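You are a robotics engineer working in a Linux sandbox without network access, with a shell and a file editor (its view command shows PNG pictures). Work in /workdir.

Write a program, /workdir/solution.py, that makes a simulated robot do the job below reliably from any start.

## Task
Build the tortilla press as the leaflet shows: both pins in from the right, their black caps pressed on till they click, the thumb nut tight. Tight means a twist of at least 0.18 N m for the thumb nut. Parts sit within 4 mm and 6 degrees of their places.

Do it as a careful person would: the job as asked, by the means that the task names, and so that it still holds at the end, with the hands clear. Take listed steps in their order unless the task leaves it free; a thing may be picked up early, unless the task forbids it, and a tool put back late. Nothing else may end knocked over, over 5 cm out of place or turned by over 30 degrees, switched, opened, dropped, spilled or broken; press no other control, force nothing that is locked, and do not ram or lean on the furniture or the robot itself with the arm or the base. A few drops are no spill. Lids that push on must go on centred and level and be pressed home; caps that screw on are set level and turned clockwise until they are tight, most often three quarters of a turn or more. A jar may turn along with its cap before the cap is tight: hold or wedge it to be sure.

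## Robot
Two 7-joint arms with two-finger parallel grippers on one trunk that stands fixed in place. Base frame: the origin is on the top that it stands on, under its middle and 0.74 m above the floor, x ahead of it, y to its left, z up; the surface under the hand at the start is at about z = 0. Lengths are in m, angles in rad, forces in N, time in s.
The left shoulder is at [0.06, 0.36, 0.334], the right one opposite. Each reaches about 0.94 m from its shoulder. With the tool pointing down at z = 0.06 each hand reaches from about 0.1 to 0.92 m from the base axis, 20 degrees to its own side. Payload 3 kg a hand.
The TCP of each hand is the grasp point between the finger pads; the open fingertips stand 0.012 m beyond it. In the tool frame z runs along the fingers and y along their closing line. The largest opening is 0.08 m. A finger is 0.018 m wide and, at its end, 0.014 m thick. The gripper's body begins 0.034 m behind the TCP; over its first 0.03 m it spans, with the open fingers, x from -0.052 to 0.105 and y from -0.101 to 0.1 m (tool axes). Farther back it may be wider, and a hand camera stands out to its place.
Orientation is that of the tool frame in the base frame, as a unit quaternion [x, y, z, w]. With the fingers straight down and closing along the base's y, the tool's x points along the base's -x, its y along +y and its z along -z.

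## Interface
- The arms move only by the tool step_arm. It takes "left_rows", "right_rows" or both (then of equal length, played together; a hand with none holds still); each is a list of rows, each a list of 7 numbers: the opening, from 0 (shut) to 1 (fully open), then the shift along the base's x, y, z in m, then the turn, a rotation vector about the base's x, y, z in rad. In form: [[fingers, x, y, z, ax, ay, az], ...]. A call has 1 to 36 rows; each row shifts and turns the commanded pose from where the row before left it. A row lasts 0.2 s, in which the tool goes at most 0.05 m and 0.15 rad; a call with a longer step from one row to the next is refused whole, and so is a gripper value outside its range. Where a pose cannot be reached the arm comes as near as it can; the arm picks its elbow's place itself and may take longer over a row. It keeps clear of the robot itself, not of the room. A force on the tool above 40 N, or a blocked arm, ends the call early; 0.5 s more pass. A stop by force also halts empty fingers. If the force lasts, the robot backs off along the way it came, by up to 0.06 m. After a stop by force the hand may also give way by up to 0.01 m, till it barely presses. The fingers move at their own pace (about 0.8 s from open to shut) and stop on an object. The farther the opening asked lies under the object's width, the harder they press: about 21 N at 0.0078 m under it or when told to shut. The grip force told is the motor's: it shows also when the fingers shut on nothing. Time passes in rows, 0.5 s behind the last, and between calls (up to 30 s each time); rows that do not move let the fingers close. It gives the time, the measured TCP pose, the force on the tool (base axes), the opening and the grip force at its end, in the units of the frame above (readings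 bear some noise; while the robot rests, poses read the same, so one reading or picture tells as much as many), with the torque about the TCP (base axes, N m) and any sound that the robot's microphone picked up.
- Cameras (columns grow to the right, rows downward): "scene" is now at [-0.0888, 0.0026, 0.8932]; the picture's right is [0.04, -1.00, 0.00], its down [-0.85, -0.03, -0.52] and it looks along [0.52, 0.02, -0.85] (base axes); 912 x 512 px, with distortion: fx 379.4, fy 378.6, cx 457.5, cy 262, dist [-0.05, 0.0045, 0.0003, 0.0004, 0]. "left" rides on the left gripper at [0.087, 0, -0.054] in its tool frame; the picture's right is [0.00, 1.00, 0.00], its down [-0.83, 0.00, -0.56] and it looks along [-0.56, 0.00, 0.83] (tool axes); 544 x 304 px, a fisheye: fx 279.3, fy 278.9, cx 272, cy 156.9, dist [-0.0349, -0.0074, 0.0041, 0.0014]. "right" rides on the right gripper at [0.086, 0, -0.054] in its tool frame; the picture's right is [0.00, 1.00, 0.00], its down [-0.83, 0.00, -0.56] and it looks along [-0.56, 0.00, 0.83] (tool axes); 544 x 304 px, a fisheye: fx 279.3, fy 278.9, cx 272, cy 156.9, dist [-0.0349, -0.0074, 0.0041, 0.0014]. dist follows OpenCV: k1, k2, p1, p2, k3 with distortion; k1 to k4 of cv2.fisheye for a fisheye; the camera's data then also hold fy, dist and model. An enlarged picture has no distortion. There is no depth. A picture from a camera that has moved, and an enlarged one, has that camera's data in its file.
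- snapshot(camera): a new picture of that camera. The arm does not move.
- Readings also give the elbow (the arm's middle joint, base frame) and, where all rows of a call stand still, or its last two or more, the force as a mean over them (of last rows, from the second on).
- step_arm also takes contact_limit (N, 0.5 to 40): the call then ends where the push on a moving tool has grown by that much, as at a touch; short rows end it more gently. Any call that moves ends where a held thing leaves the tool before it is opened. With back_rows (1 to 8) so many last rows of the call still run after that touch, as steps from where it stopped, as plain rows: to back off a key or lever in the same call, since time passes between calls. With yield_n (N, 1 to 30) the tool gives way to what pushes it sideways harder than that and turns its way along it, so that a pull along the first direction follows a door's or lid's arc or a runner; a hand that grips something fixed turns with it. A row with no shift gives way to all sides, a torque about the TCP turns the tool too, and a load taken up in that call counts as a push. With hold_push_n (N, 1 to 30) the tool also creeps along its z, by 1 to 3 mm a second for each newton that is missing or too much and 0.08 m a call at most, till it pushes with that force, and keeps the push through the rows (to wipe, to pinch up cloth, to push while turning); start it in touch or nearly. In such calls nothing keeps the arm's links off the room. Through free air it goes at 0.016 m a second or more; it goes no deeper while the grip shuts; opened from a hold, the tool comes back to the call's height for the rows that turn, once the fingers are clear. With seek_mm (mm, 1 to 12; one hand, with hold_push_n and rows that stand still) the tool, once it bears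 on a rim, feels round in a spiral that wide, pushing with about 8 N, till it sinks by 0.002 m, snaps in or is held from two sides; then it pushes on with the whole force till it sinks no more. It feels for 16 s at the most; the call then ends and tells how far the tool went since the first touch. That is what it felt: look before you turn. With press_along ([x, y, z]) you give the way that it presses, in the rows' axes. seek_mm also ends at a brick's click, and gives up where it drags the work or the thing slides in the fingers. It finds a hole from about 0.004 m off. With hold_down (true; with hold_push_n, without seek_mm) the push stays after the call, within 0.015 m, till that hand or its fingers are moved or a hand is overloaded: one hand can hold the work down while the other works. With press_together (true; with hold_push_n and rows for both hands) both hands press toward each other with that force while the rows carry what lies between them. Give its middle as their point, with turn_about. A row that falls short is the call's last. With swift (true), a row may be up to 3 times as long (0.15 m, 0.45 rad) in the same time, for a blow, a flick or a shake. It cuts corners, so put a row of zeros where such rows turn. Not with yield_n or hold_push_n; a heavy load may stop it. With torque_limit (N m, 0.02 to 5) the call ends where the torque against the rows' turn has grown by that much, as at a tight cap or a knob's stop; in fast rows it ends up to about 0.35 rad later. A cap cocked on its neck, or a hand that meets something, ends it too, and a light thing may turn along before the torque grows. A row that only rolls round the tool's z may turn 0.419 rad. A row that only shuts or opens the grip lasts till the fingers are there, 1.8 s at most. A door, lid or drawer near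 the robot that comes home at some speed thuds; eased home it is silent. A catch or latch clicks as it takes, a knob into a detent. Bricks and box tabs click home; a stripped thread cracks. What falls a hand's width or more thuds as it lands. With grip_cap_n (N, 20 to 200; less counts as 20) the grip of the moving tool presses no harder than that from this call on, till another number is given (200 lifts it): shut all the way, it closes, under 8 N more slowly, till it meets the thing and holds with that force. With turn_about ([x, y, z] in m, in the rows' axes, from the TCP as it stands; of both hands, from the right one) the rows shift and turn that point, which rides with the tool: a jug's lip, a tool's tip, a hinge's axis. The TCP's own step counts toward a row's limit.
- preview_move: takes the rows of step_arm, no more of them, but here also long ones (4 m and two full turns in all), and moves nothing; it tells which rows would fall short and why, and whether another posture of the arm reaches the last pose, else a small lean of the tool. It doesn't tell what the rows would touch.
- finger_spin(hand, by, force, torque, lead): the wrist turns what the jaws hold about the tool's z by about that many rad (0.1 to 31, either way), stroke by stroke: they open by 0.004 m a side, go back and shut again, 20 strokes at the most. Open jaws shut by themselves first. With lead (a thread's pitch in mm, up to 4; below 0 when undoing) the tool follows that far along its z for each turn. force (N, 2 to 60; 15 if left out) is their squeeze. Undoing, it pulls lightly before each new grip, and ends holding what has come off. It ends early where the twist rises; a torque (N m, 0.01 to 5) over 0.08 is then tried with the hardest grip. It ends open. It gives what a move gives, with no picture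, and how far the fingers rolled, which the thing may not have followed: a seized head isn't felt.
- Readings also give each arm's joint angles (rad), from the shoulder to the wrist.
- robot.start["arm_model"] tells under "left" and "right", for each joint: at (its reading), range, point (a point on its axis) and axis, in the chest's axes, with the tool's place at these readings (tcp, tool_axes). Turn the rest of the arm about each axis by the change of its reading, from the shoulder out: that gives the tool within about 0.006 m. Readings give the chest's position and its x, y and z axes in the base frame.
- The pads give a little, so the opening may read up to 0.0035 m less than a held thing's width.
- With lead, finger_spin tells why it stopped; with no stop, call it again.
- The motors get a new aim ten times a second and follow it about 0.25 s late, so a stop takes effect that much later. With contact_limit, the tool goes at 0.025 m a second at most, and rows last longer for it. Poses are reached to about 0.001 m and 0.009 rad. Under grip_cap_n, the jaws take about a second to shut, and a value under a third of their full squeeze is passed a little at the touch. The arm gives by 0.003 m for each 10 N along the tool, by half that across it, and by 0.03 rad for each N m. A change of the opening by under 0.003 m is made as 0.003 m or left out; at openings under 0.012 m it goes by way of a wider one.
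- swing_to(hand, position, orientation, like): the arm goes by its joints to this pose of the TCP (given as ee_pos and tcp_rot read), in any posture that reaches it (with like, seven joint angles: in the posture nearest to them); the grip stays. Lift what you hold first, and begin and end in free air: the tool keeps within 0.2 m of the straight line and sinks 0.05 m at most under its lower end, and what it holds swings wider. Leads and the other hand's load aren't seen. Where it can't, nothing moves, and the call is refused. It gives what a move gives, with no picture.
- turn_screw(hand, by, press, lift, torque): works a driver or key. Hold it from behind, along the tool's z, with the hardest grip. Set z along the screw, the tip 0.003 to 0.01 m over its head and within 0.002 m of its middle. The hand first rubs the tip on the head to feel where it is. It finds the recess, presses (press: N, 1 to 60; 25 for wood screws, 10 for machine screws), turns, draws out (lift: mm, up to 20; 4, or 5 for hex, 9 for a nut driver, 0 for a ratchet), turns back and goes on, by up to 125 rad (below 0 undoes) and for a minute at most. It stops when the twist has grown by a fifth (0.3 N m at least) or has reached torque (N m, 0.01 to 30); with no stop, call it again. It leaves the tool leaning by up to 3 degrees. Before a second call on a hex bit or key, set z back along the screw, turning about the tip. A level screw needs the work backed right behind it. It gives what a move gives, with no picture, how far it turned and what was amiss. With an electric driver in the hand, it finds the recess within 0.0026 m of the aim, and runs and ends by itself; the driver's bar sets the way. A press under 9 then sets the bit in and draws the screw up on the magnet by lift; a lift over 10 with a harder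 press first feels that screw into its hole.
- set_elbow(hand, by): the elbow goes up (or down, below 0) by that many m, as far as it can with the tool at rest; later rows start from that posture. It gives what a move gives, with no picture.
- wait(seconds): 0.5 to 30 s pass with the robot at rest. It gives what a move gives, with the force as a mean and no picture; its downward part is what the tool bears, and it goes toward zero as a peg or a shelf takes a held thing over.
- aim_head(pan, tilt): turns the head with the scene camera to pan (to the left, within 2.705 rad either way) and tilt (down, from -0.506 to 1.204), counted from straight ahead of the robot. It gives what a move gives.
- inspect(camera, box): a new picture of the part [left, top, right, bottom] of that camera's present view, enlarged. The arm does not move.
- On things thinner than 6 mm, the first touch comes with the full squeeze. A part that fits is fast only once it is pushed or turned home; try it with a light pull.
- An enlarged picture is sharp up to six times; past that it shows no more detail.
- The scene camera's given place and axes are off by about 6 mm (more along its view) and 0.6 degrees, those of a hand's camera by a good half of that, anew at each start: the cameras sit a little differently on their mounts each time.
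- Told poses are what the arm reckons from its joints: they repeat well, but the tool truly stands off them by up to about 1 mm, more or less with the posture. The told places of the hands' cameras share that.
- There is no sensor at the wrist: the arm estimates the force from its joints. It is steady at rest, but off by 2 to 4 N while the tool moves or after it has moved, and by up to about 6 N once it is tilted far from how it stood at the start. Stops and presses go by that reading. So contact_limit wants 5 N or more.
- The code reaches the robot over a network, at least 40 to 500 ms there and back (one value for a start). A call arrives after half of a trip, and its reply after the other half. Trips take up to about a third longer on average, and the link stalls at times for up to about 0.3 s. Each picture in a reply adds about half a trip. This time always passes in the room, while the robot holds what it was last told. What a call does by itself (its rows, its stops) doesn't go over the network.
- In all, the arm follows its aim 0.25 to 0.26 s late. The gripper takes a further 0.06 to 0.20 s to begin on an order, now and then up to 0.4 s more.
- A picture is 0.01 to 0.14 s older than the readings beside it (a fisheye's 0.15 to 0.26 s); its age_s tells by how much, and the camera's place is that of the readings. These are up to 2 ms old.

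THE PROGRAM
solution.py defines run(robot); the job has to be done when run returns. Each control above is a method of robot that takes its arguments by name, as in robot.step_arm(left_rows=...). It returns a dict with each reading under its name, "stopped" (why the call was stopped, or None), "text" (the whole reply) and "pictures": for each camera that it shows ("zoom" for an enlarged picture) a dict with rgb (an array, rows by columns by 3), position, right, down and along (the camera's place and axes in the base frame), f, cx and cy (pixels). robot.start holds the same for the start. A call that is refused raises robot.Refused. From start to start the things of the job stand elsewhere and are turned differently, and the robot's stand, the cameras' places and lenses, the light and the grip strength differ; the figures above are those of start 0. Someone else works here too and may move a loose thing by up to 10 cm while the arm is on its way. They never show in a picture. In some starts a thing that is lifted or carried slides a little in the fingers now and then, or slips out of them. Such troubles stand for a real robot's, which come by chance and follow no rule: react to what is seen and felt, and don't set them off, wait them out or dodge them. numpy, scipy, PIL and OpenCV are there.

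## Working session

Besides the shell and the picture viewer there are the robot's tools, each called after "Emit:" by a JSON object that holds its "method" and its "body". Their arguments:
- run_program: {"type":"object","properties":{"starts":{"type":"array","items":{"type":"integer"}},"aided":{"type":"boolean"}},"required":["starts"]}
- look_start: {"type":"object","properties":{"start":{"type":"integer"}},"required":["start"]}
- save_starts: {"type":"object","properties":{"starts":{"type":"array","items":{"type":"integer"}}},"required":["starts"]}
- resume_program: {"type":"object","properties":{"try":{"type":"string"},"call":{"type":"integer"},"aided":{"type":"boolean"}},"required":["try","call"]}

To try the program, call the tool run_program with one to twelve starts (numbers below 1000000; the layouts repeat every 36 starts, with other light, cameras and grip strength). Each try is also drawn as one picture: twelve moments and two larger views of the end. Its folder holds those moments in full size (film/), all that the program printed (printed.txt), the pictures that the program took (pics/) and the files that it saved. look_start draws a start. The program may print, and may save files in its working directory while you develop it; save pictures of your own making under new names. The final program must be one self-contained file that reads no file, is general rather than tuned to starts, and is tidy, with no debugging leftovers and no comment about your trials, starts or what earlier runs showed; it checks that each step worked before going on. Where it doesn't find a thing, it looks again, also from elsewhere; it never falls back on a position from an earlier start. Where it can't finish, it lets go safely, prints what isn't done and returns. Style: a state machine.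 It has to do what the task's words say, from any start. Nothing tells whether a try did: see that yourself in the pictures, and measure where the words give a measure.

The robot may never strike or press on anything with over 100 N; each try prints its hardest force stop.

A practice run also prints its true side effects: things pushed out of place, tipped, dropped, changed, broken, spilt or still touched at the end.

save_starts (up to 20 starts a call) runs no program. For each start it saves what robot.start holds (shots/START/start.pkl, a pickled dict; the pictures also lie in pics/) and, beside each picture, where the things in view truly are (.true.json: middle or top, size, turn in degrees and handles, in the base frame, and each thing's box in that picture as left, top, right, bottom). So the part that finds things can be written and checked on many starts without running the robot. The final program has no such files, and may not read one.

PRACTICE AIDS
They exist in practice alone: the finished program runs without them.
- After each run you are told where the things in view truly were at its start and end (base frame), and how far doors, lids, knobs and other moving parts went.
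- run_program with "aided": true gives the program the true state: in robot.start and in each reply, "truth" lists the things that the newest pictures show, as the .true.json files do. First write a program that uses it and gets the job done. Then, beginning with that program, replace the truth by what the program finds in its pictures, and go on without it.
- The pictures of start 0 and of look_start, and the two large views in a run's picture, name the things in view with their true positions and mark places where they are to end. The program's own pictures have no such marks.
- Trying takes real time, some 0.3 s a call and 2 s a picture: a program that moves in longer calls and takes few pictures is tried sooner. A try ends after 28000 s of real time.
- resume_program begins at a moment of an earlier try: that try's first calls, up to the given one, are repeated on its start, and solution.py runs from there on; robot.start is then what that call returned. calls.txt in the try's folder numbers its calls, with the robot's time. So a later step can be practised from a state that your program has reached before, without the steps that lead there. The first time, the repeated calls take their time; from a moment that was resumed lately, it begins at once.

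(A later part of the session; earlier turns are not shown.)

Emit:
{"method": "run_program", "body": {"starts": [94,95,96,97,98,99,100,101]}}

```text
start 94: the program ran to its end; ended at 1930 s after 1014 calls; force stops 0; side effects: none; picture: runs/048_start94/film.png
truly, at the start (base frame, m): short post middle [0.531, -0.086, 0.02], turned -78.0 degrees; tall post middle [0.565, -0.207, 0.058], turned 88.0 degrees; short post middle [0.634, -0.149, 0.029], turned -57.0 degrees; tall post middle [0.567, -0.147, 0.058], turned 88.0 degrees; press plate middle [0.422, -0.23, 0.027], turned 88.0 degrees; dowel middle [0.234, 0.334, 0.018], turned -85.0 degrees; dowel middle [0.294, 0.289, 0.018], turned -146.0 degrees; pressure block middle [0.435, 0.254, 0.013], turned 90.0 degrees; press lever middle [0.5, 0.29, 0.038], turned -180.0 degrees; red grip middle [0.337, 0.349, 0.021], turned 131.0 degrees; long pin middle [0.62, 0.288, 0.022], turned 70.0 degrees; short pin middle [0.565, 0.256, 0.022], turned 85.0 degrees; thumb nut middle [0.354, 0.449, 0.006], turned 78.0 degrees; pin cap middle [0.619, -0.357, 0.015], turned -68.0 degrees; pin cap middle [0.663, -0.283, 0.009], turned 170.0 degrees; press base middle [0.48, 0.024, 0.016], turned 90.0 degrees
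truly, at the end (base frame, m): short post middle [0.582, -0.044, 0.037], turned -90.0 degrees; tall post middle [0.382, 0.001, 0.064], turned 90.0 degrees; short post middle [0.582, 0.092, 0.037], turned -90.0 degrees; tall post middle [0.382, 0.048, 0.064], turned 90.0 degrees; press plate middle [0.504, 0.023, 0.053], turned 90.0 degrees; dowel middle [0.488, -0.015, 0.076], turned -88.0 degrees; dowel middle [0.488, 0.061, 0.076], turned 52.0 degrees; pressure block middle [0.488, 0.023, 0.081], turned 90.0 degrees; press lever middle [0.486, 0.024, 0.12], turned 90.0 degrees; red grip middle [0.589, 0.023, 0.125], turned -2.0 degrees; long pin middle [0.582, 0.023, 0.042], turned 85.0 degrees; short pin middle [0.382, 0.025, 0.099], turned 180.0 degrees; thumb nut middle [0.589, 0.023, 0.146], turned -17.0 degrees; pin cap middle [0.582, -0.067, 0.042], turned -180.0 degrees; pin cap middle [0.382, -0.02, 0.099], turned 0.0 degrees; pin board middle [0.49, 0.284, 0.012], turned 90.0 degrees
Trouble: the right short post is not to be found
built 15

start 95: the program ran to its end; ended at 1137 s after 627 calls; force stops 0; side effects: none; picture: runs/048_start95/film.png
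truly, at the start (base frame, m): short post middle [0.531, -0.292, 0.029], turned 38.0 degrees; tall post middle [0.578, -0.184, 0.058], turned 89.0 degrees; short post middle [0.494, -0.167, 0.029], turned -54.0 degrees; tall post middle [0.579, -0.124, 0.058], turned 89.0 degrees; press plate middle [0.398, -0.311, 0.027], turned -11.0 degrees; dowel middle [0.275, 0.354, 0.018], turned -179.0 degrees; dowel middle [0.369, 0.271, 0.024], turned 153.0 degrees; pressure block middle [0.435, 0.248, 0.013], turned 90.0 degrees; press lever middle [0.499, 0.284, 0.038], turned -180.0 degrees; red grip middle [0.332, 0.322, 0.021], turned 0.0 degrees; long pin middle [0.619, 0.282, 0.022], turned 84.0 degrees; short pin middle [0.565, 0.251, 0.022], turned 88.0 degrees; thumb nut middle [0.353, 0.405, 0.012], turned -150.0 degrees; pin cap middle [0.621, -0.321, 0.015], turned -81.0 degrees; pin cap middle [0.661, -0.156, 0.015], turned -17.0 degrees; press base middle [0.48, 0.024, 0.016], turned 90.0 degrees
truly, at the end (base frame, m): short post middle [0.582, -0.044, 0.037], turned 90.0 degrees; tall post middle [0.382, 0.001, 0.064], turned 90.0 degrees; short post middle [0.582, 0.092, 0.037], turned -90.0 degrees; tall post middle [0.382, 0.048, 0.064], turned 90.0 degrees; press plate middle [0.504, 0.023, 0.053], turned 90.0 degrees; dowel middle [0.488, -0.015, 0.076], turned -21.0 degrees; dowel middle [0.488, 0.061, 0.076], turned 31.0 degrees; pressure block middle [0.489, 0.023, 0.081], turned -90.0 degrees; press lever middle [0.487, 0.024, 0.12], turned 90.0 degrees; red grip middle [0.589, 0.025, 0.125], turned -120.0 degrees; long pin middle [0.582, 0.022, 0.042], turned 84.0 degrees; short pin middle [0.382, 0.024, 0.099], turned 5.0 degrees; thumb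 nut middle [0.589, 0.024, 0.146], turned 58.0 degrees; pin cap middle [0.582, -0.068, 0.042], turned -180.0 degrees; pin cap middle [0.382, -0.021, 0.099], turned 0.0 degrees; pin board middle [0.489, 0.278, 0.012], turned 90.0 degrees
built 15

start 96: the program ran to its end; ended at 1264 s after 673 calls; force stops 0; side effects: none; picture: runs/048_start96/film.png
truly, at the start (base frame, m): short post middle [0.558, -0.417, 0.012], turned -106.0 degrees; tall post middle [0.57, -0.196, 0.058], turned 90.0 degrees; short post middle [0.664, -0.259, 0.023], turned -87.0 degrees; tall post middle [0.57, -0.136, 0.058], turned 90.0 degrees; press plate middle [0.429, -0.226, 0.027], turned 90.0 degrees; dowel middle [0.403, 0.213, 0.024], turned 114.0 degrees; dowel middle [0.252, 0.274, 0.018], turned 4.0 degrees; pressure block middle [0.446, 0.256, 0.013], turned 93.0 degrees; press lever middle [0.529, 0.285, 0.038], turned 7.0 degrees; red grip middle [0.376, 0.344, 0.021], turned 65.0 degrees; long pin middle [0.628, 0.299, 0.022], turned 82.0 degrees; short pin middle [0.575, 0.265, 0.022], turned 90.0 degrees; thumb nut middle [0.366, 0.42, 0.012], turned -125.0 degrees; pin cap middle [0.655, -0.367, 0.012], turned -171.0 degrees; pin cap middle [0.642, -0.164, 0.015], turned 59.0 degrees; pin board middle [0.499, 0.289, 0.012], turned 93.0 degrees
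truly, at the end (base frame, m): short post middle [0.582, -0.044, 0.037], turned 91.0 degrees; tall post middle [0.382, 0.001, 0.064], turned 90.0 degrees; short post middle [0.582, 0.092, 0.037], turned -90.0 degrees; tall post middle [0.382, 0.048, 0.064], turned 90.0 degrees; press plate middle [0.504, 0.022, 0.053], turned 91.0 degrees; dowel middle [0.488, 0.06, 0.076], turned 104.0 degrees; dowel middle [0.488, -0.016, 0.076], turned 12.0 degrees; pressure block middle [0.488, 0.021, 0.081], turned 90.0 degrees; press lever middle [0.486, 0.025, 0.12], turned 90.0 degrees; red grip middle [0.588, 0.025, 0.125], turned -51.0 degrees; long pin middle [0.582, 0.023, 0.042], turned 0.0 degrees; short pin middle [0.382, 0.025, 0.099], turned 4.0 degrees; thumb nut middle [0.589, 0.024, 0.146], turned 85.0 degrees; pin cap middle [0.583, -0.067, 0.042], turned -180.0 degrees; pin cap middle [0.382, -0.02, 0.099], turned 180.0 degrees; pin board middle [0.499, 0.289, 0.012], turned 93.0 degrees
Trouble: the right hand fell short: stopped in row 4 (right hand): the held thing left the tool; the commanded pose is now the measured one
Trouble: the pressure block is not where it was
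Trouble: the left arm was stopped on its way: stopped (left hand): the held thing left the tool; the commanded pose is now the measured one
built 15

start 97: the program ran to its end; ended at 1170 s after 668 calls; force stops 0; side effects: none; picture: runs/048_start97/film.png
truly, at the start (base frame, m): short post middle [0.493, -0.144, 0.029], turned -10.0 degrees; tall post middle [0.573, -0.194, 0.058], turned 91.0 degrees; short post middle [0.651, -0.147, 0.029], turned -118.0 degrees; tall post middle [0.573, -0.134, 0.058], turned 91.0 degrees; press plate middle [0.433, -0.348, 0.027], turned -34.0 degrees; dowel middle [0.347, 0.312, 0.024], turned -20.0 degrees; dowel middle [0.306, 0.355, 0.005], turned -92.0 degrees; pressure block middle [0.435, 0.254, 0.013], turned 90.0 degrees; press lever middle [0.5, 0.29, 0.038], turned -180.0 degrees; red grip middle [0.204, 0.313, 0.015], turned 54.0 degrees; long pin middle [0.62, 0.288, 0.022], turned 76.0 degrees; short pin middle [0.565, 0.256, 0.022], turned 86.0 degrees; thumb nut middle [0.373, 0.43, 0.01], turned 147.0 degrees; pin cap middle [0.607, -0.233, 0.015], turned -139.0 degrees; pin cap middle [0.61, -0.189, 0.015], turned -85.0 degrees; press base middle [0.48, 0.024, 0.016], turned 90.0 degrees
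truly, at the end (base frame, m): short post middle [0.582, -0.044, 0.037], turned -90.0 degrees; tall post middle [0.382, 0.001, 0.064], turned 90.0 degrees; short post middle [0.582, 0.092, 0.037], turned -90.0 degrees; tall post middle [0.382, 0.048, 0.064], turned 90.0 degrees; press plate middle [0.504, 0.023, 0.053], turned 90.0 degrees; dowel middle [0.488, 0.061, 0.076], turned -154.0 degrees; dowel middle [0.488, -0.015, 0.076], turned 49.0 degrees; pressure block middle [0.488, 0.023, 0.081], turned 90.0 degrees; press lever middle [0.485, 0.025, 0.12], turned 90.0 degrees; red grip middle [0.587, 0.025, 0.125], turned 113.0 degrees; long pin middle [0.582, 0.023, 0.042], turned 86.0 degrees; short pin middle [0.382, 0.026, 0.099], turned 5.0 degrees; thumb nut middle [0.588, 0.025, 0.146], turned 43.0 degrees; pin cap middle [0.382, -0.019, 0.099], turned 0.0 degrees; pin cap middle [0.582, -0.067, 0.042], turned -180.0 degrees; pin board middle [0.49, 0.284, 0.012], turned 90.0 degrees
Trouble: the right dowel is not where it was
built 15

start 98: the program ran to its end; ended at 1149 s after 635 calls; force stops 0; side effects: none; picture: runs/048_start98/film.png
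truly, at the start (base frame, m): short post middle [0.669, -0.237, 0.023], turned -70.0 degrees; tall post middle [0.57, -0.196, 0.058], turned 90.0 degrees; short post middle [0.528, -0.405, 0.012], turned -93.0 degrees; tall post middle [0.57, -0.136, 0.058], turned 90.0 degrees; press plate middle [0.444, -0.174, 0.027], turned 176.0 degrees; dowel middle [0.319, 0.329, 0.018], turned -95.0 degrees; dowel middle [0.338, 0.198, 0.024], turned -175.0 degrees; pressure block middle [0.435, 0.254, 0.013], turned 90.0 degrees; press lever middle [0.5, 0.29, 0.038], turned -180.0 degrees; red grip middle [0.382, 0.285, 0.021], turned -100.0 degrees; long pin middle [0.62, 0.288, 0.022], turned 69.0 degrees; short pin middle [0.565, 0.256, 0.022], turned 85.0 degrees; thumb nut middle [0.398, 0.454, 0.006], turned 107.0 degrees; pin cap middle [0.631, -0.335, 0.015], turned -51.0 degrees; pin cap middle [0.64, -0.284, 0.015], turned -44.0 degrees; pin board middle [0.49, 0.284, 0.012], turned 90.0 degrees
truly, at the end (base frame, m): short post middle [0.582, 0.092, 0.037], turned -90.0 degrees; tall post middle [0.383, 0.001, 0.064], turned 90.0 degrees; short post middle [0.582, -0.044, 0.037], turned 90.0 degrees; tall post middle [0.383, 0.048, 0.064], turned 90.0 degrees; press plate middle [0.504, 0.023, 0.053], turned 90.0 degrees; dowel middle [0.489, -0.015, 0.076], turned -33.0 degrees; dowel middle [0.488, 0.062, 0.076], turned 170.0 degrees; pressure block middle [0.489, 0.023, 0.081], turned 90.0 degrees; press lever middle [0.488, 0.025, 0.12], turned 90.0 degrees; red grip middle [0.591, 0.025, 0.125], turned -74.0 degrees; long pin middle [0.582, 0.023, 0.042], turned 84.0 degrees; short pin middle [0.384, 0.025, 0.099], turned -180.0 degrees; thumb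 nut middle [0.591, 0.025, 0.145], turned 3.0 degrees; pin cap middle [0.582, -0.068, 0.042], turned 180.0 degrees; pin cap middle [0.384, -0.02, 0.099], turned -180.0 degrees; pin board middle [0.49, 0.284, 0.012], turned 90.0 degrees
built 15

start 99: the program ran to its end; ended at 1944 s after 885 calls; force stops 0; side effects: none; picture: runs/048_start99/film.png
truly, at the start (base frame, m): short post middle [0.647, -0.347, 0.029], turned -87.0 degrees; tall post middle [0.582, -0.219, 0.058], turned 85.0 degrees; short post middle [0.649, -0.087, 0.023], turned -169.0 degrees; tall post middle [0.587, -0.159, 0.058], turned 85.0 degrees; press plate middle [0.407, -0.327, 0.027], turned -160.0 degrees; dowel middle [0.406, 0.163, 0.024], turned -136.0 degrees; dowel middle [0.3, 0.281, 0.018], turned 166.0 degrees; pressure block middle [0.234, 0.32, 0.007], turned 98.0 degrees; press lever middle [0.5, 0.29, 0.038], turned 180.0 degrees; red grip middle [0.436, 0.259, 0.021], turned 174.0 degrees; long pin middle [0.62, 0.288, 0.022], turned 66.0 degrees; short pin middle [0.565, 0.256, 0.022], turned 84.0 degrees; thumb nut middle [0.406, 0.445, 0.006], turned 117.0 degrees; pin cap middle [0.675, -0.311, 0.009], turned -96.0 degrees; pin cap middle [0.649, -0.228, 0.015], turned 144.0 degrees; pin board middle [0.49, 0.284, 0.012], turned 90.0 degrees
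truly, at the end (base frame, m): short post middle [0.582, -0.045, 0.037], turned -90.0 degrees; tall post middle [0.382, 0.001, 0.064], turned 90.0 degrees; short post middle [0.582, 0.092, 0.037], turned 90.0 degrees; tall post middle [0.382, 0.048, 0.064], turned 90.0 degrees; press plate middle [0.503, 0.023, 0.053], turned 90.0 degrees; dowel middle [0.488, 0.061, 0.076], turned -103.0 degrees; dowel middle [0.488, -0.015, 0.076], turned -57.0 degrees; pressure block middle [0.489, 0.023, 0.081], turned -90.0 degrees; press lever middle [0.486, 0.025, 0.12], turned 89.0 degrees; red grip middle [0.589, 0.024, 0.125], turned 140.0 degrees; long pin middle [0.582, 0.023, 0.042], turned 86.0 degrees; short pin middle [0.382, 0.026, 0.099], turned 166.0 degrees; thumb nut middle [0.589, 0.023, 0.146], turned 67.0 degrees; pin cap middle [0.382, -0.019, 0.099], turned 0.0 degrees; pin cap middle [0.582, -0.067, 0.042], turned 0.0 degrees; pin board middle [0.49, 0.284, 0.012], turned 90.0 degrees
Trouble: swing_to was refused: it found no way there; nothing moved
Trouble: the cap of the short pin is not where it was
Trouble: the left arm was stopped on its way: stopped (left hand): the held thing left the tool; the commanded pose is now the measured one
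built 15

start 100: the program ran to its end; ended at 1198 s after 700 calls; force stops 0; side effects: none; picture: runs/048_start100/film.png
truly, at the start (base frame, m): short post middle [0.598, -0.391, 0.013], turned 12.0 degrees; tall post middle [0.57, -0.191, 0.058], turned 93.0 degrees; short post middle [0.611, -0.139, 0.029], turned -173.0 degrees; tall post middle [0.567, -0.131, 0.058], turned 93.0 degrees; press plate middle [0.449, -0.312, 0.027], turned 176.0 degrees; dowel middle [0.307, 0.247, 0.005], turned 90.0 degrees; dowel middle [0.395, 0.252, 0.024], turned 58.0 degrees; pressure block middle [0.435, 0.254, 0.013], turned 90.0 degrees; press lever middle [0.5, 0.29, 0.038], turned -180.0 degrees; red grip middle [0.224, 0.28, 0.015], turned -96.0 degrees; long pin middle [0.62, 0.288, 0.022], turned 78.0 degrees; short pin middle [0.565, 0.256, 0.022], turned 87.0 degrees; thumb nut middle [0.336, 0.43, 0.01], turned -1.0 degrees; pin cap middle [0.656, -0.249, 0.015], turned 15.0 degrees; pin cap middle [0.611, -0.204, 0.015], turned 4.0 degrees; pin board middle [0.49, 0.284, 0.012], turned 90.0 degrees
truly, at the end (base frame, m): short post middle [0.582, -0.045, 0.037], turned -90.0 degrees; tall post middle [0.382, 0.001, 0.064], turned 90.0 degrees; short post middle [0.582, 0.091, 0.037], turned -90.0 degrees; tall post middle [0.382, 0.048, 0.064], turned 90.0 degrees; press plate middle [0.504, 0.023, 0.053], turned 90.0 degrees; dowel middle [0.488, -0.015, 0.076], turned 180.0 degrees; dowel middle [0.488, 0.061, 0.076], turned 28.0 degrees; pressure block middle [0.489, 0.023, 0.081], turned 90.0 degrees; press lever middle [0.486, 0.024, 0.12], turned 90.0 degrees; red grip middle [0.588, 0.024, 0.125], turned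 -40.0 degrees; long pin middle [0.582, 0.023, 0.042], turned 82.0 degrees; short pin middle [0.382, 0.024, 0.099], turned 180.0 degrees; thumb nut middle [0.588, 0.024, 0.146], turned -145.0 degrees; pin cap middle [0.583, -0.067, 0.042], turned -180.0 degrees; pin cap middle [0.382, -0.02, 0.099], turned 0.0 degrees; pin board middle [0.49, 0.284, 0.012], turned 90.0 degrees
Trouble: the cap of the short pin is not where it was
built 15

start 101: the program ran to its end; ended at 1306 s after 663 calls; force stops 0; side effects: none; picture: runs/048_start101/film.png
truly, at the start (base frame, m): short post middle [0.557, -0.19, 0.029], turned 151.0 degrees; tall post middle [0.601, -0.209, 0.058], turned 88.0 degrees; short post middle [0.527, -0.093, 0.023], turned 175.0 degrees; tall post middle [0.603, -0.149, 0.058], turned 88.0 degrees; press plate middle [0.438, -0.297, 0.027], turned 173.0 degrees; dowel middle [0.421, 0.169, 0.024], turned 24.0 degrees; dowel middle [0.413, 0.129, 0.018], turned -75.0 degrees; pressure block middle [0.435, 0.254, 0.013], turned 90.0 degrees; press lever middle [0.5, 0.29, 0.038], turned -180.0 degrees; red grip middle [0.199, 0.29, 0.015], turned 18.0 degrees; long pin middle [0.62, 0.288, 0.022], turned 81.0 degrees; short pin middle [0.565, 0.256, 0.022], turned 87.0 degrees; thumb nut middle [0.362, 0.422, 0.012], turned 15.0 degrees; pin cap middle [0.661, -0.131, 0.015], turned 63.0 degrees; press base middle [0.48, 0.024, 0.016], turned 90.0 degrees; pin board middle [0.49, 0.284, 0.012], turned 90.0 degrees
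truly, at the end (base frame, m): short post middle [0.582, -0.044, 0.037], turned 90.0 degrees; tall post middle [0.382, 0.001, 0.064], turned 90.0 degrees; short post middle [0.582, 0.092, 0.037], turned -90.0 degrees; tall post middle [0.382, 0.048, 0.064], turned 90.0 degrees; press plate middle [0.505, 0.024, 0.053], turned 90.0 degrees; dowel middle [0.489, -0.014, 0.076], turned 24.0 degrees; dowel middle [0.489, 0.062, 0.076], turned -23.0 degrees; pressure block middle [0.489, 0.023, 0.081], turned 90.0 degrees; press lever middle [0.486, 0.025, 0.12], turned 90.0 degrees; red grip middle [0.589, 0.024, 0.125], turned -146.0 degrees; long pin middle [0.583, 0.022, 0.042], turned 80.0 degrees; short pin middle [0.382, 0.024, 0.099], turned 173.0 degrees; thumb nut middle [0.588, 0.024, 0.146], turned -43.0 degrees; pin cap middle [0.382, -0.02, 0.099], turned 0.0 degrees; pin cap middle [0.583, -0.068, 0.042], turned 180.0 degrees; pin board middle [0.49, 0.284, 0.012], turned 90.0 degrees
built 15
```

```bash
cd /workdir; for s in 94 96 99; do echo "--- $s"; grep -E "^==|PRINT|find |plan " runs/048_start$s/log.txt | grep -nE -B3 -A6 "PRINT" | cut -c1-220 | head -60; done
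```

```text
--- 94
75-   find 9s  MISSING ['short post'] leads short post 0.46 [ 525 -100   33] short post 0.40 [ 538 -100   38] short post 0.38 [ 520 -101   49]
76-   find 3s  MISSING ['short post'] leads short post 0.24 [176 252  15] short post 0.24 [192 252  16] short post 0.23 [276 247  15]
77-   find 4s  MISSING ['short post'] leads short post 0.38 [818 385  34] short post 0.37 [791 384  30] short post 0.36 [820 388  13]
78:PRINT Trouble: the right short post is not to be found
79-== #423 recover [right short post] real 1111 cpu 200
80-== #423 search [right short post] real 1111 cpu 200
81-   find 6s  MISSING ['short post'] leads short post 0.46 [544 -89  44] short post 0.41 [543 -80  13] short post 0.41 [514 -87  52]
82-   find 2s  MISSING ['short post'] leads short post 0.42 [531 -75  19] short post 0.39 [549 -76  39] short post 0.36 [536 -87  14]
83-   find 4s  MISSING ['short post'] leads short post 0.44 [533 -89  31] short post 0.41 [540 -75  13] short post 0.40 [530 -75  12]
84-   find 6s short post 0.84 [533 -79  26]  
--- 96
48-   plan plate [ 429.8 -226.3   16. ] 1s right 3.0 g 0.6 (0, -1, 0, 0) pick 0.8/0 place 1.7/0  
49-== #162 approach [plate] real 529 cpu 104
50-== #168 grasp [plate] real 536 cpu 105
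51:PRINT Trouble: the right hand fell short: stopped in row 4 (right hand): the held thing left the tool; the commanded pose is now the measured one
52-== #171 recover [plate] real 540 cpu 105
53-== #171 search [plate] real 540 cpu 105
54-== #177 choose [plate] real 549 cpu 105
55-   plan plate [ 430.3 -225.2   16.2] 0s right 2.7 g 0.6 (0, -1, 0, 0) pick 0.4/0 place 1.7/0  
56-== #177 approach [plate] real 549 cpu 106
57-== #183 grasp [plate] real 559 cpu 106
--
105-== #331 choose [pressure block] real 988 cpu 179
106-   plan block [445.6 256.2  12.9] 3s left 1.4 g 0.6 (0, 1, 0, 0) pick 0.3/0 place 0.5/0  
107-== #331 approach [pressure block] real 991 cpu 180
108:PRINT Trouble: the pressure block is not where it was
109-== #337 recover [pressure block] real 1001 cpu 180
110-== #337 search [pressure block] real 1001 cpu 180
111-   find 1s block 0.92 [449 332  13]  
112-== #343 choose [pressure block] real 1011 cpu 182
113-   plan block [448.7 331.8  13.5] 1s left 1.4 g 0.6 (0, 1, 0, 0) pick 0.4/0 place 0.5/0  
114-== #343 approach [pressure block] real 1012 cpu 183
--
123-== #367 approach [lever] real 1099 cpu 204
124-== #373 grasp [lever] real 1111 cpu 205
125-== #376 carry [lever] real 1116 cpu 205
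126:PRINT Trouble: the left arm was stopped on its way: stopped (left hand): the held thing left the tool; the commanded pose is now the measured one
127-== #378 recover [lever] real 1120 cpu 206
128-== #378 search [lever] real 1120 cpu 206
129-   find 3s  MISSING ['lever'] leads lever 0.46 [480 166  51] lever 0.32 [525 131  74]
130-   find 6s lever 0.94 [522 132  54]  
131-== #384 choose [lever] real 1141 cpu 215
132-   plan lever [521.9 132.2  53.7] 1s left 2.6 g 1.0 (0, -1, 0, -1) pick 1.5/21 place 0.1/0  
--- 99
167-== #440 choose [pressure block] real 1468 cpu 337
168-   plan block [266.8 319.7   7. ] 1s left 3.1 g 0.7 (0, 1, 180, 1) pick 1.8/0 place 0.6/0  
169-== #440 approach [pressure block] real 1469 cpu 338
170:PRINT Trouble: swing_to was refused: it found no way there; nothing moved
171-== #447 recover [pressure block] real 1474 cpu 338
172-== #447 search [pressure block] real 1474 cpu 338
173-== #453 choose [pressure block] real 1484 cpu 339
174-   plan block [266.7 319.9   7.2] 1s left 3.4 g 0.6 (0, 1, 0, 0) pick 2.3/0 place 0.5/0  
175-== #453 approach [pressure block] real 1485 cpu 340
176-== #459 grasp [pressure block] real 1492 cpu 340
--
204-== #540 choose [cap of the short pin] real 1654 cpu 379
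205-   plan cap [ 675.8 -311.5    9. ] 2s right 2.9 g 0.6 (0, 1, 280, 0) pick 0.1/10 place 2.2/31  
206-== #540 approach [cap of the short pin] real 1656 cpu 381
207:PRINT Trouble: the cap of the short pin is not where it was
208-== #546 recover [cap of the short pin] real 1662 cpu 381
209-== #547 search [cap of the short pin] real 1664 cpu 381
210-   find 0s  MISSING ['cap'] leads
211-   find 0s  MISSING ['cap'] leads
212-   find 1s cap 0.88 [ 730 -234   10]  
213-== #564 choose [cap of the short pin] real 1684 cpu 383
--
234-== #624 approach [thumb nut] real 1799 cpu 402
235-== #630 grasp [thumb nut] real 1805 cpu 403
236-== #633 carry [thumb nut] real 1809 cpu 403
237:PRINT Trouble: the left arm was stopped on its way: stopped (left hand): the held thing left the tool; the commanded pose is now the measured one
238-== #635 recover [thumb nut] real 1812 cpu 403
239-== #635 search [thumb nut] real 1812 cpu 403
240-   find 0s thumb nut 0.92 [478 381  12]  
241-== #641 choose [thumb nut] real 1819 cpu 404
242-   plan thumb nut [477.6 380.6  11.6] 1s left 1.7 g 1.2 (0, 1, 0, 0) pick 0.4/0 place 0.1/0  
243-== #641 approach [thumb nut] real 1820 cpu 405
```

```bash
cd /workdir && grep -E "^==|PRINT|find |plan |resight" runs/048_start94/log.txt | cut -c1-330 | sed -n 1,115p
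```

```text
== #0 survey_table [left tall post] real 0 cpu 1
   find 4s leaflet 0.75 [303  27   0]  
   find 50s pin board 0.89 [490 284   0] | post board 0.79 [ 484 -234    0]  
   find 204s long pin 0.93 [621 289  22] | short pin 0.94 [565 257  23] | tall post 1.15 [ 565 -207   68] | tall post 1.13 [ 568 -147   67] | plate 0.88 [ 423 -231   16] | lever 0.93 [500 290  17] | block 0.95 [435 254  13] | red grip 0.89 [337 350  21] | thumb nut 0.93 [354 450   6] | short post 0.89 [ 635 -149   39] | cap 0.92
   find 18s  MISSING ['short post', 'dowel', 'dowel'] leads dowel 0.63 [294 290  18] dowel 0.60 [234 334  18] dowel 0.39 [487 -80   3]
   find 0s dowel 0.75 [295 289  19]  
   find 0s dowel 0.74 [238 333  21]  
   find 1s  MISSING ['short post'] leads short post 0.22 [ 563 -267   40] short post 0.22 [ 560 -327   40] short post 0.21 [154 519  12]
   find 1s  MISSING ['short post'] leads short post 0.29 [ 133 -420   19] short post 0.26 [ 166 -477   13] short post 0.22 [ 563 -267   40]
   find 4s  MISSING ['short post'] leads short post 0.22 [ 563 -267   40] short post 0.22 [ 560 -327   40]
   find 2s  MISSING ['short post'] leads short post 0.23 [780 -68  31] short post 0.22 [816  88  14] short post 0.22 [ 563 -267   40]
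   find 3s  MISSING ['short post'] leads short post 0.28 [ 563 -267   39] short post 0.24 [ 561 -327   39] short post 0.20 [ 568 -373   46]
   find 2s  MISSING ['short post'] leads short post 0.28 [791 348  12] short post 0.26 [792 352  32] short post 0.25 [819 344  33]
   find 1s  MISSING ['short post'] leads short post 0.22 [ 563 -267   40] short post 0.22 [ 560 -327   40]
   find 1s  MISSING ['short post'] leads short post 0.22 [ 563 -267   40] short post 0.22 [ 560 -327   40] short post 0.22 [ 300 -170   19]
   find 1s  MISSING ['short post'] leads short post 0.37 [ 558 -326   42] short post 0.35 [ 539 -102   25] short post 0.34 [ 562 -266   41]
   find 1s  MISSING ['short post'] leads short post 0.23 [807 299  32] short post 0.23 [812 273  19] short post 0.23 [813 135  14]
   find 0s  MISSING ['short post'] leads short post 0.30 [ 561 -328   39] short post 0.28 [ 564 -267   41] short post 0.24 [ 532 -108   44]
   find 2s  MISSING ['short post'] leads short post 0.26 [453 116  50] short post 0.24 [416 124  13] short post 0.24 [436 117  51]
   find 2s  MISSING ['short post'] leads short post 0.23 [123 432  11] short post 0.22 [138 429  20] short post 0.22 [ 563 -267   40]
   find 1s  MISSING ['short post'] leads short post 0.22 [ 563 -267   40] short post 0.22 [ 560 -327   40]
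   find 1s  MISSING ['short post'] leads short post 0.22 [ 563 -267   40] short post 0.22 [ 560 -327   40]
   find 1s  MISSING ['short post'] leads short post 0.35 [ 562 -267   41] short post 0.33 [ 560 -328   41] short post 0.22 [ 776 -430   32]
   find 0s  MISSING ['short post'] leads short post 0.22 [ 563 -267   40] short post 0.22 [ 560 -327   40]
   find 1s  MISSING ['short post'] leads short post 0.25 [787  39  19] short post 0.25 [786  86  13] short post 0.24 [820  66  30]
== #200 choose [left tall post] real 619 cpu 127
   plan tall post [ 568.  -146.6   67. ] 1s right 0.3 g 0.0 (1, 1, 0, 0) pick 0.1/0 place 0.2/0  
== #200 approach [left tall post] real 620 cpu 128
   resight tall post True 0.96 d [ 0.6 -0.2  0. ] [ 0.   0.  -0.6] at [ 568.6 -146.8   67. ] [ 0. -0.  1.]
   resight tall post True 0.97 d [-0.1  0.1  0.1] [0. 0. 0.] at [ 568.5 -146.7   67.1] [ 0. -0.  1.]
== #208 grasp [left tall post] real 632 cpu 128
== #211 carry [left tall post] real 638 cpu 128
== #214 line_up [left tall post] real 645 cpu 129
== #220 insert [left tall post] real 665 cpu 131
== #223 verify [left tall post] real 672 cpu 131
== #225 tick_off [left tall post] real 675 cpu 131
== #225 choose [right tall post] real 675 cpu 131
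   plan tall post [ 565.4 -206.7   67. ] 1s right 0.3 g 0.0 (0, 1, 0, 0) pick 0.2/0 place 0.1/0  
== #225 approach [right tall post] real 676 cpu 132
   resight tall post True 1.00 d [-0.2  0.3  0.1] [-0.  -0.   0.2] at [ 565.3 -206.3   67. ] [-0.  0.  1.]
   resight tall post True 0.98 d [ 0.  -0.   0.3] [ 0.  -0.  -0.1] at [ 565.3 -206.4   67.3] [-0. -0.  1.]
== #231 grasp [right tall post] real 685 cpu 132
== #234 carry [right tall post] real 691 cpu 132
== #237 line_up [right tall post] real 697 cpu 133
== #243 insert [right tall post] real 734 cpu 142
== #246 verify [right tall post] real 741 cpu 142
== #248 tick_off [right tall post] real 744 cpu 142
== #248 choose [left short post] real 744 cpu 142
   plan short post [ 635.  -148.5   38. ] 2s right 0.3 g 0.0 (1, 1, 0, 0) pick 0.1/0 place 0.2/0  
== #248 approach [left short post] real 746 cpu 143
   resight short post True 0.96 d [0.5 0.4 0. ] [ 0.  -0.   0.5] at [ 635.5 -148.1   38. ] [-0. -0.  1.]
   resight short post True 0.95 d [-0.1  0.1  0.2] [ 0. -0.  0.] at [ 635.5 -148.1   38.2] [-0. -0.  1.]
== #254 grasp [left short post] real 756 cpu 144
== #257 carry [left short post] real 763 cpu 144
== #260 line_up [left short post] real 769 cpu 144
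== #266 insert [left short post] real 793 cpu 150
== #269 verify [left short post] real 800 cpu 150
== #271 tick_off [left short post] real 802 cpu 150
== #271 choose [right short post] real 802 cpu 150
== #271 search [right short post] real 802 cpu 150
   find 3s  MISSING ['short post'] leads short post 0.41 [544 -80  12] short post 0.40 [536 -93  13] short post 0.37 [551 -91  12]
   find 2s  MISSING ['short post'] leads short post 0.26 [288 274  13] short post 0.23 [290 275  17] short post 0.22 [ 568 -147   40]
   find 1s  MISSING ['short post'] leads short post 0.39 [534 -93  19] short post 0.38 [533 -91  25] short post 0.37 [508 -89  19]
   find 5s  MISSING ['short post'] leads short post 0.61 [533 -78  24] short post 0.44 [534 -85  33] short post 0.42 [534 -80  33]
   find 2s  MISSING ['short post'] leads short post 0.23 [ 363 -369   13] short post 0.22 [ 568 -147   40] short post 0.22 [ 565 -207   40]
   find 2s  MISSING ['short post'] leads short post 0.30 [568 114  52] short post 0.29 [595 117  49] short post 0.29 [578 113  70]
   find 1s  MISSING ['short post'] leads short post 0.36 [ 558 -326   42] short post 0.33 [ 564 -205   40] short post 0.31 [ 563 -267   41]
   find 3s  MISSING ['short post'] leads short post 0.24 [343  62  46] short post 0.22 [487 -83  13] short post 0.22 [493 -82  17]
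   find 2s  MISSING ['short post'] leads short post 0.22 [ 568 -147   40] short post 0.22 [ 565 -207   40] short post 0.22 [ 563 -267   40]
   find 1s  MISSING ['short post'] leads short post 0.28 [814 395  21] short post 0.26 [787 395  16] short post 0.26 [815 370  33]
   find 2s  MISSING ['short post'] leads short post 0.22 [ 568 -147   40] short post 0.22 [ 565 -207   40] short post 0.22 [ 563 -267   40]
   find 4s  MISSING ['short post'] leads short post 0.37 [ 531 -103   39] short post 0.37 [533 -98  31] short post 0.35 [533 -95  25]
   find 2s  MISSING ['short post'] leads short post 0.28 [ 120 -425   19] short post 0.28 [ 130 -420   19] short post 0.26 [ 135 -416   19]
   find 1s  MISSING ['short post'] leads short post 0.22 [ 568 -147   40] short post 0.22 [ 565 -207   40] short post 0.22 [ 563 -267   40]
   find 3s  MISSING ['short post'] leads short post 0.27 [785 120  31] short post 0.24 [780 123  18] short post 0.23 [782 144  32]
   find 1s  MISSING ['short post'] leads short post 0.30 [ 558 -327   39] short post 0.22 [ 568 -147   40] short post 0.22 [ 565 -207   40]
   find 1s  MISSING ['short post'] leads short post 0.22 [ 568 -147   40] short post 0.22 [ 565 -207   40] short post 0.22 [ 563 -267   40]
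   find 6s  MISSING ['short post'] leads short post 0.27 [308   8  14] short post 0.26 [284  45  33] short post 0.26 [426 125  14]
   find 1s  MISSING ['short post'] leads short post 0.48 [ 565 -146   40] short post 0.35 [ 562 -267   41] short post 0.25 [ 816 -376   12]
   find 1s  MISSING ['short post'] leads short post 0.30 [ 565 -145   40] short post 0.28 [ 565 -207   40] short post 0.26 [ 568 -147   40]
   find 9s  MISSING ['short post'] leads short post 0.46 [ 525 -100   33] short post 0.40 [ 538 -100   38] short post 0.38 [ 520 -101   49]
   find 3s  MISSING ['short post'] leads short post 0.24 [176 252  15] short post 0.24 [192 252  16] short post 0.23 [276 247  15]
   find 4s  MISSING ['short post'] leads short post 0.38 [818 385  34] short post 0.37 [791 384  30] short post 0.36 [820 388  13]
PRINT Trouble: the right short post is not to be found
== #423 recover [right short post] real 1111 cpu 200
== #423 search [right short post] real 1111 cpu 200
   find 6s  MISSING ['short post'] leads short post 0.46 [544 -89  44] short post 0.41 [543 -80  13] short post 0.41 [514 -87  52]
   find 2s  MISSING ['short post'] leads short post 0.42 [531 -75  19] short post 0.39 [549 -76  39] short post 0.36 [536 -87  14]
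   find 4s  MISSING ['short post'] leads short post 0.44 [533 -89  31] short post 0.41 [540 -75  13] short post 0.40 [530 -75  12]
   find 6s short post 0.84 [533 -79  26]  
== #446 choose [right short post] real 1160 cpu 210
   plan short post [532.8 -78.8  25.9] 0s right 2.3 g 0.1 (0, 1, 330, 0) pick 1.8/23 place 0.4/30  
== #446 approach [right short post] real 1161 cpu 211
   resight short post True 0.83 d [ 0.1 -0.3  0.2] [1.5 0.6 0.2] at [532.8 -79.1  26.1] [0.1  0.77 0.63]
   resight short post True 0.83 d [-0.1  0.1 -0.4] [-0.2  0.2  0.2] at [532.8 -79.   25.7] [0.1  0.77 0.63]
== #452 grasp [right short post] real 1169 cpu 211
== #455 carry [right short post] real 1173 cpu 211
== #459 line_up [right short post] real 1191 cpu 216
== #465 insert [right short post] real 1202 cpu 217
== #468 verify [right short post] real 1205 cpu 217
== #470 tick_off [right short post] real 1208 cpu 217
== #470 choose [plate] real 1208 cpu 217
   plan plate [ 423.3 -230.7   16. ] 0s right 2.9 g 0.6 (0, -1, 0, 0) pick 0.8/0 place 1.6/0  
== #470 approach [plate] real 1208 cpu 217
   resight plate True 0.88 d [-0.2  0.6 -0. ] [ 0.  -0.   0.1] at [ 423.1 -230.1   15.9] [-0. -0.  1.]
   resight plate True 0.84 d [ 0.1 -0.   0.1] [ 0. -0.  0.] at [ 423.2 -230.1   16. ] [-0. -0.  1.]
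== #476 grasp [plate] real 1215 cpu 218
== #479 carry [plate] real 1220 cpu 218
== #483 line_up [plate] real 1240 cpu 227
== #489 insert [plate] real 1252 cpu 230
== #496 verify [plate] real 1261 cpu 230
== #498 tick_off [plate] real 1264 cpu 230
== #498 choose [long pin] real 1264 cpu 230
   plan long pin [620.7 288.8  22. ] 1s left 1.5 g 0.0 (0, 1, 280, 0) pick 0.2/10 place 1.3/10  
== #498 approach [long pin] real 1265 cpu 231
```

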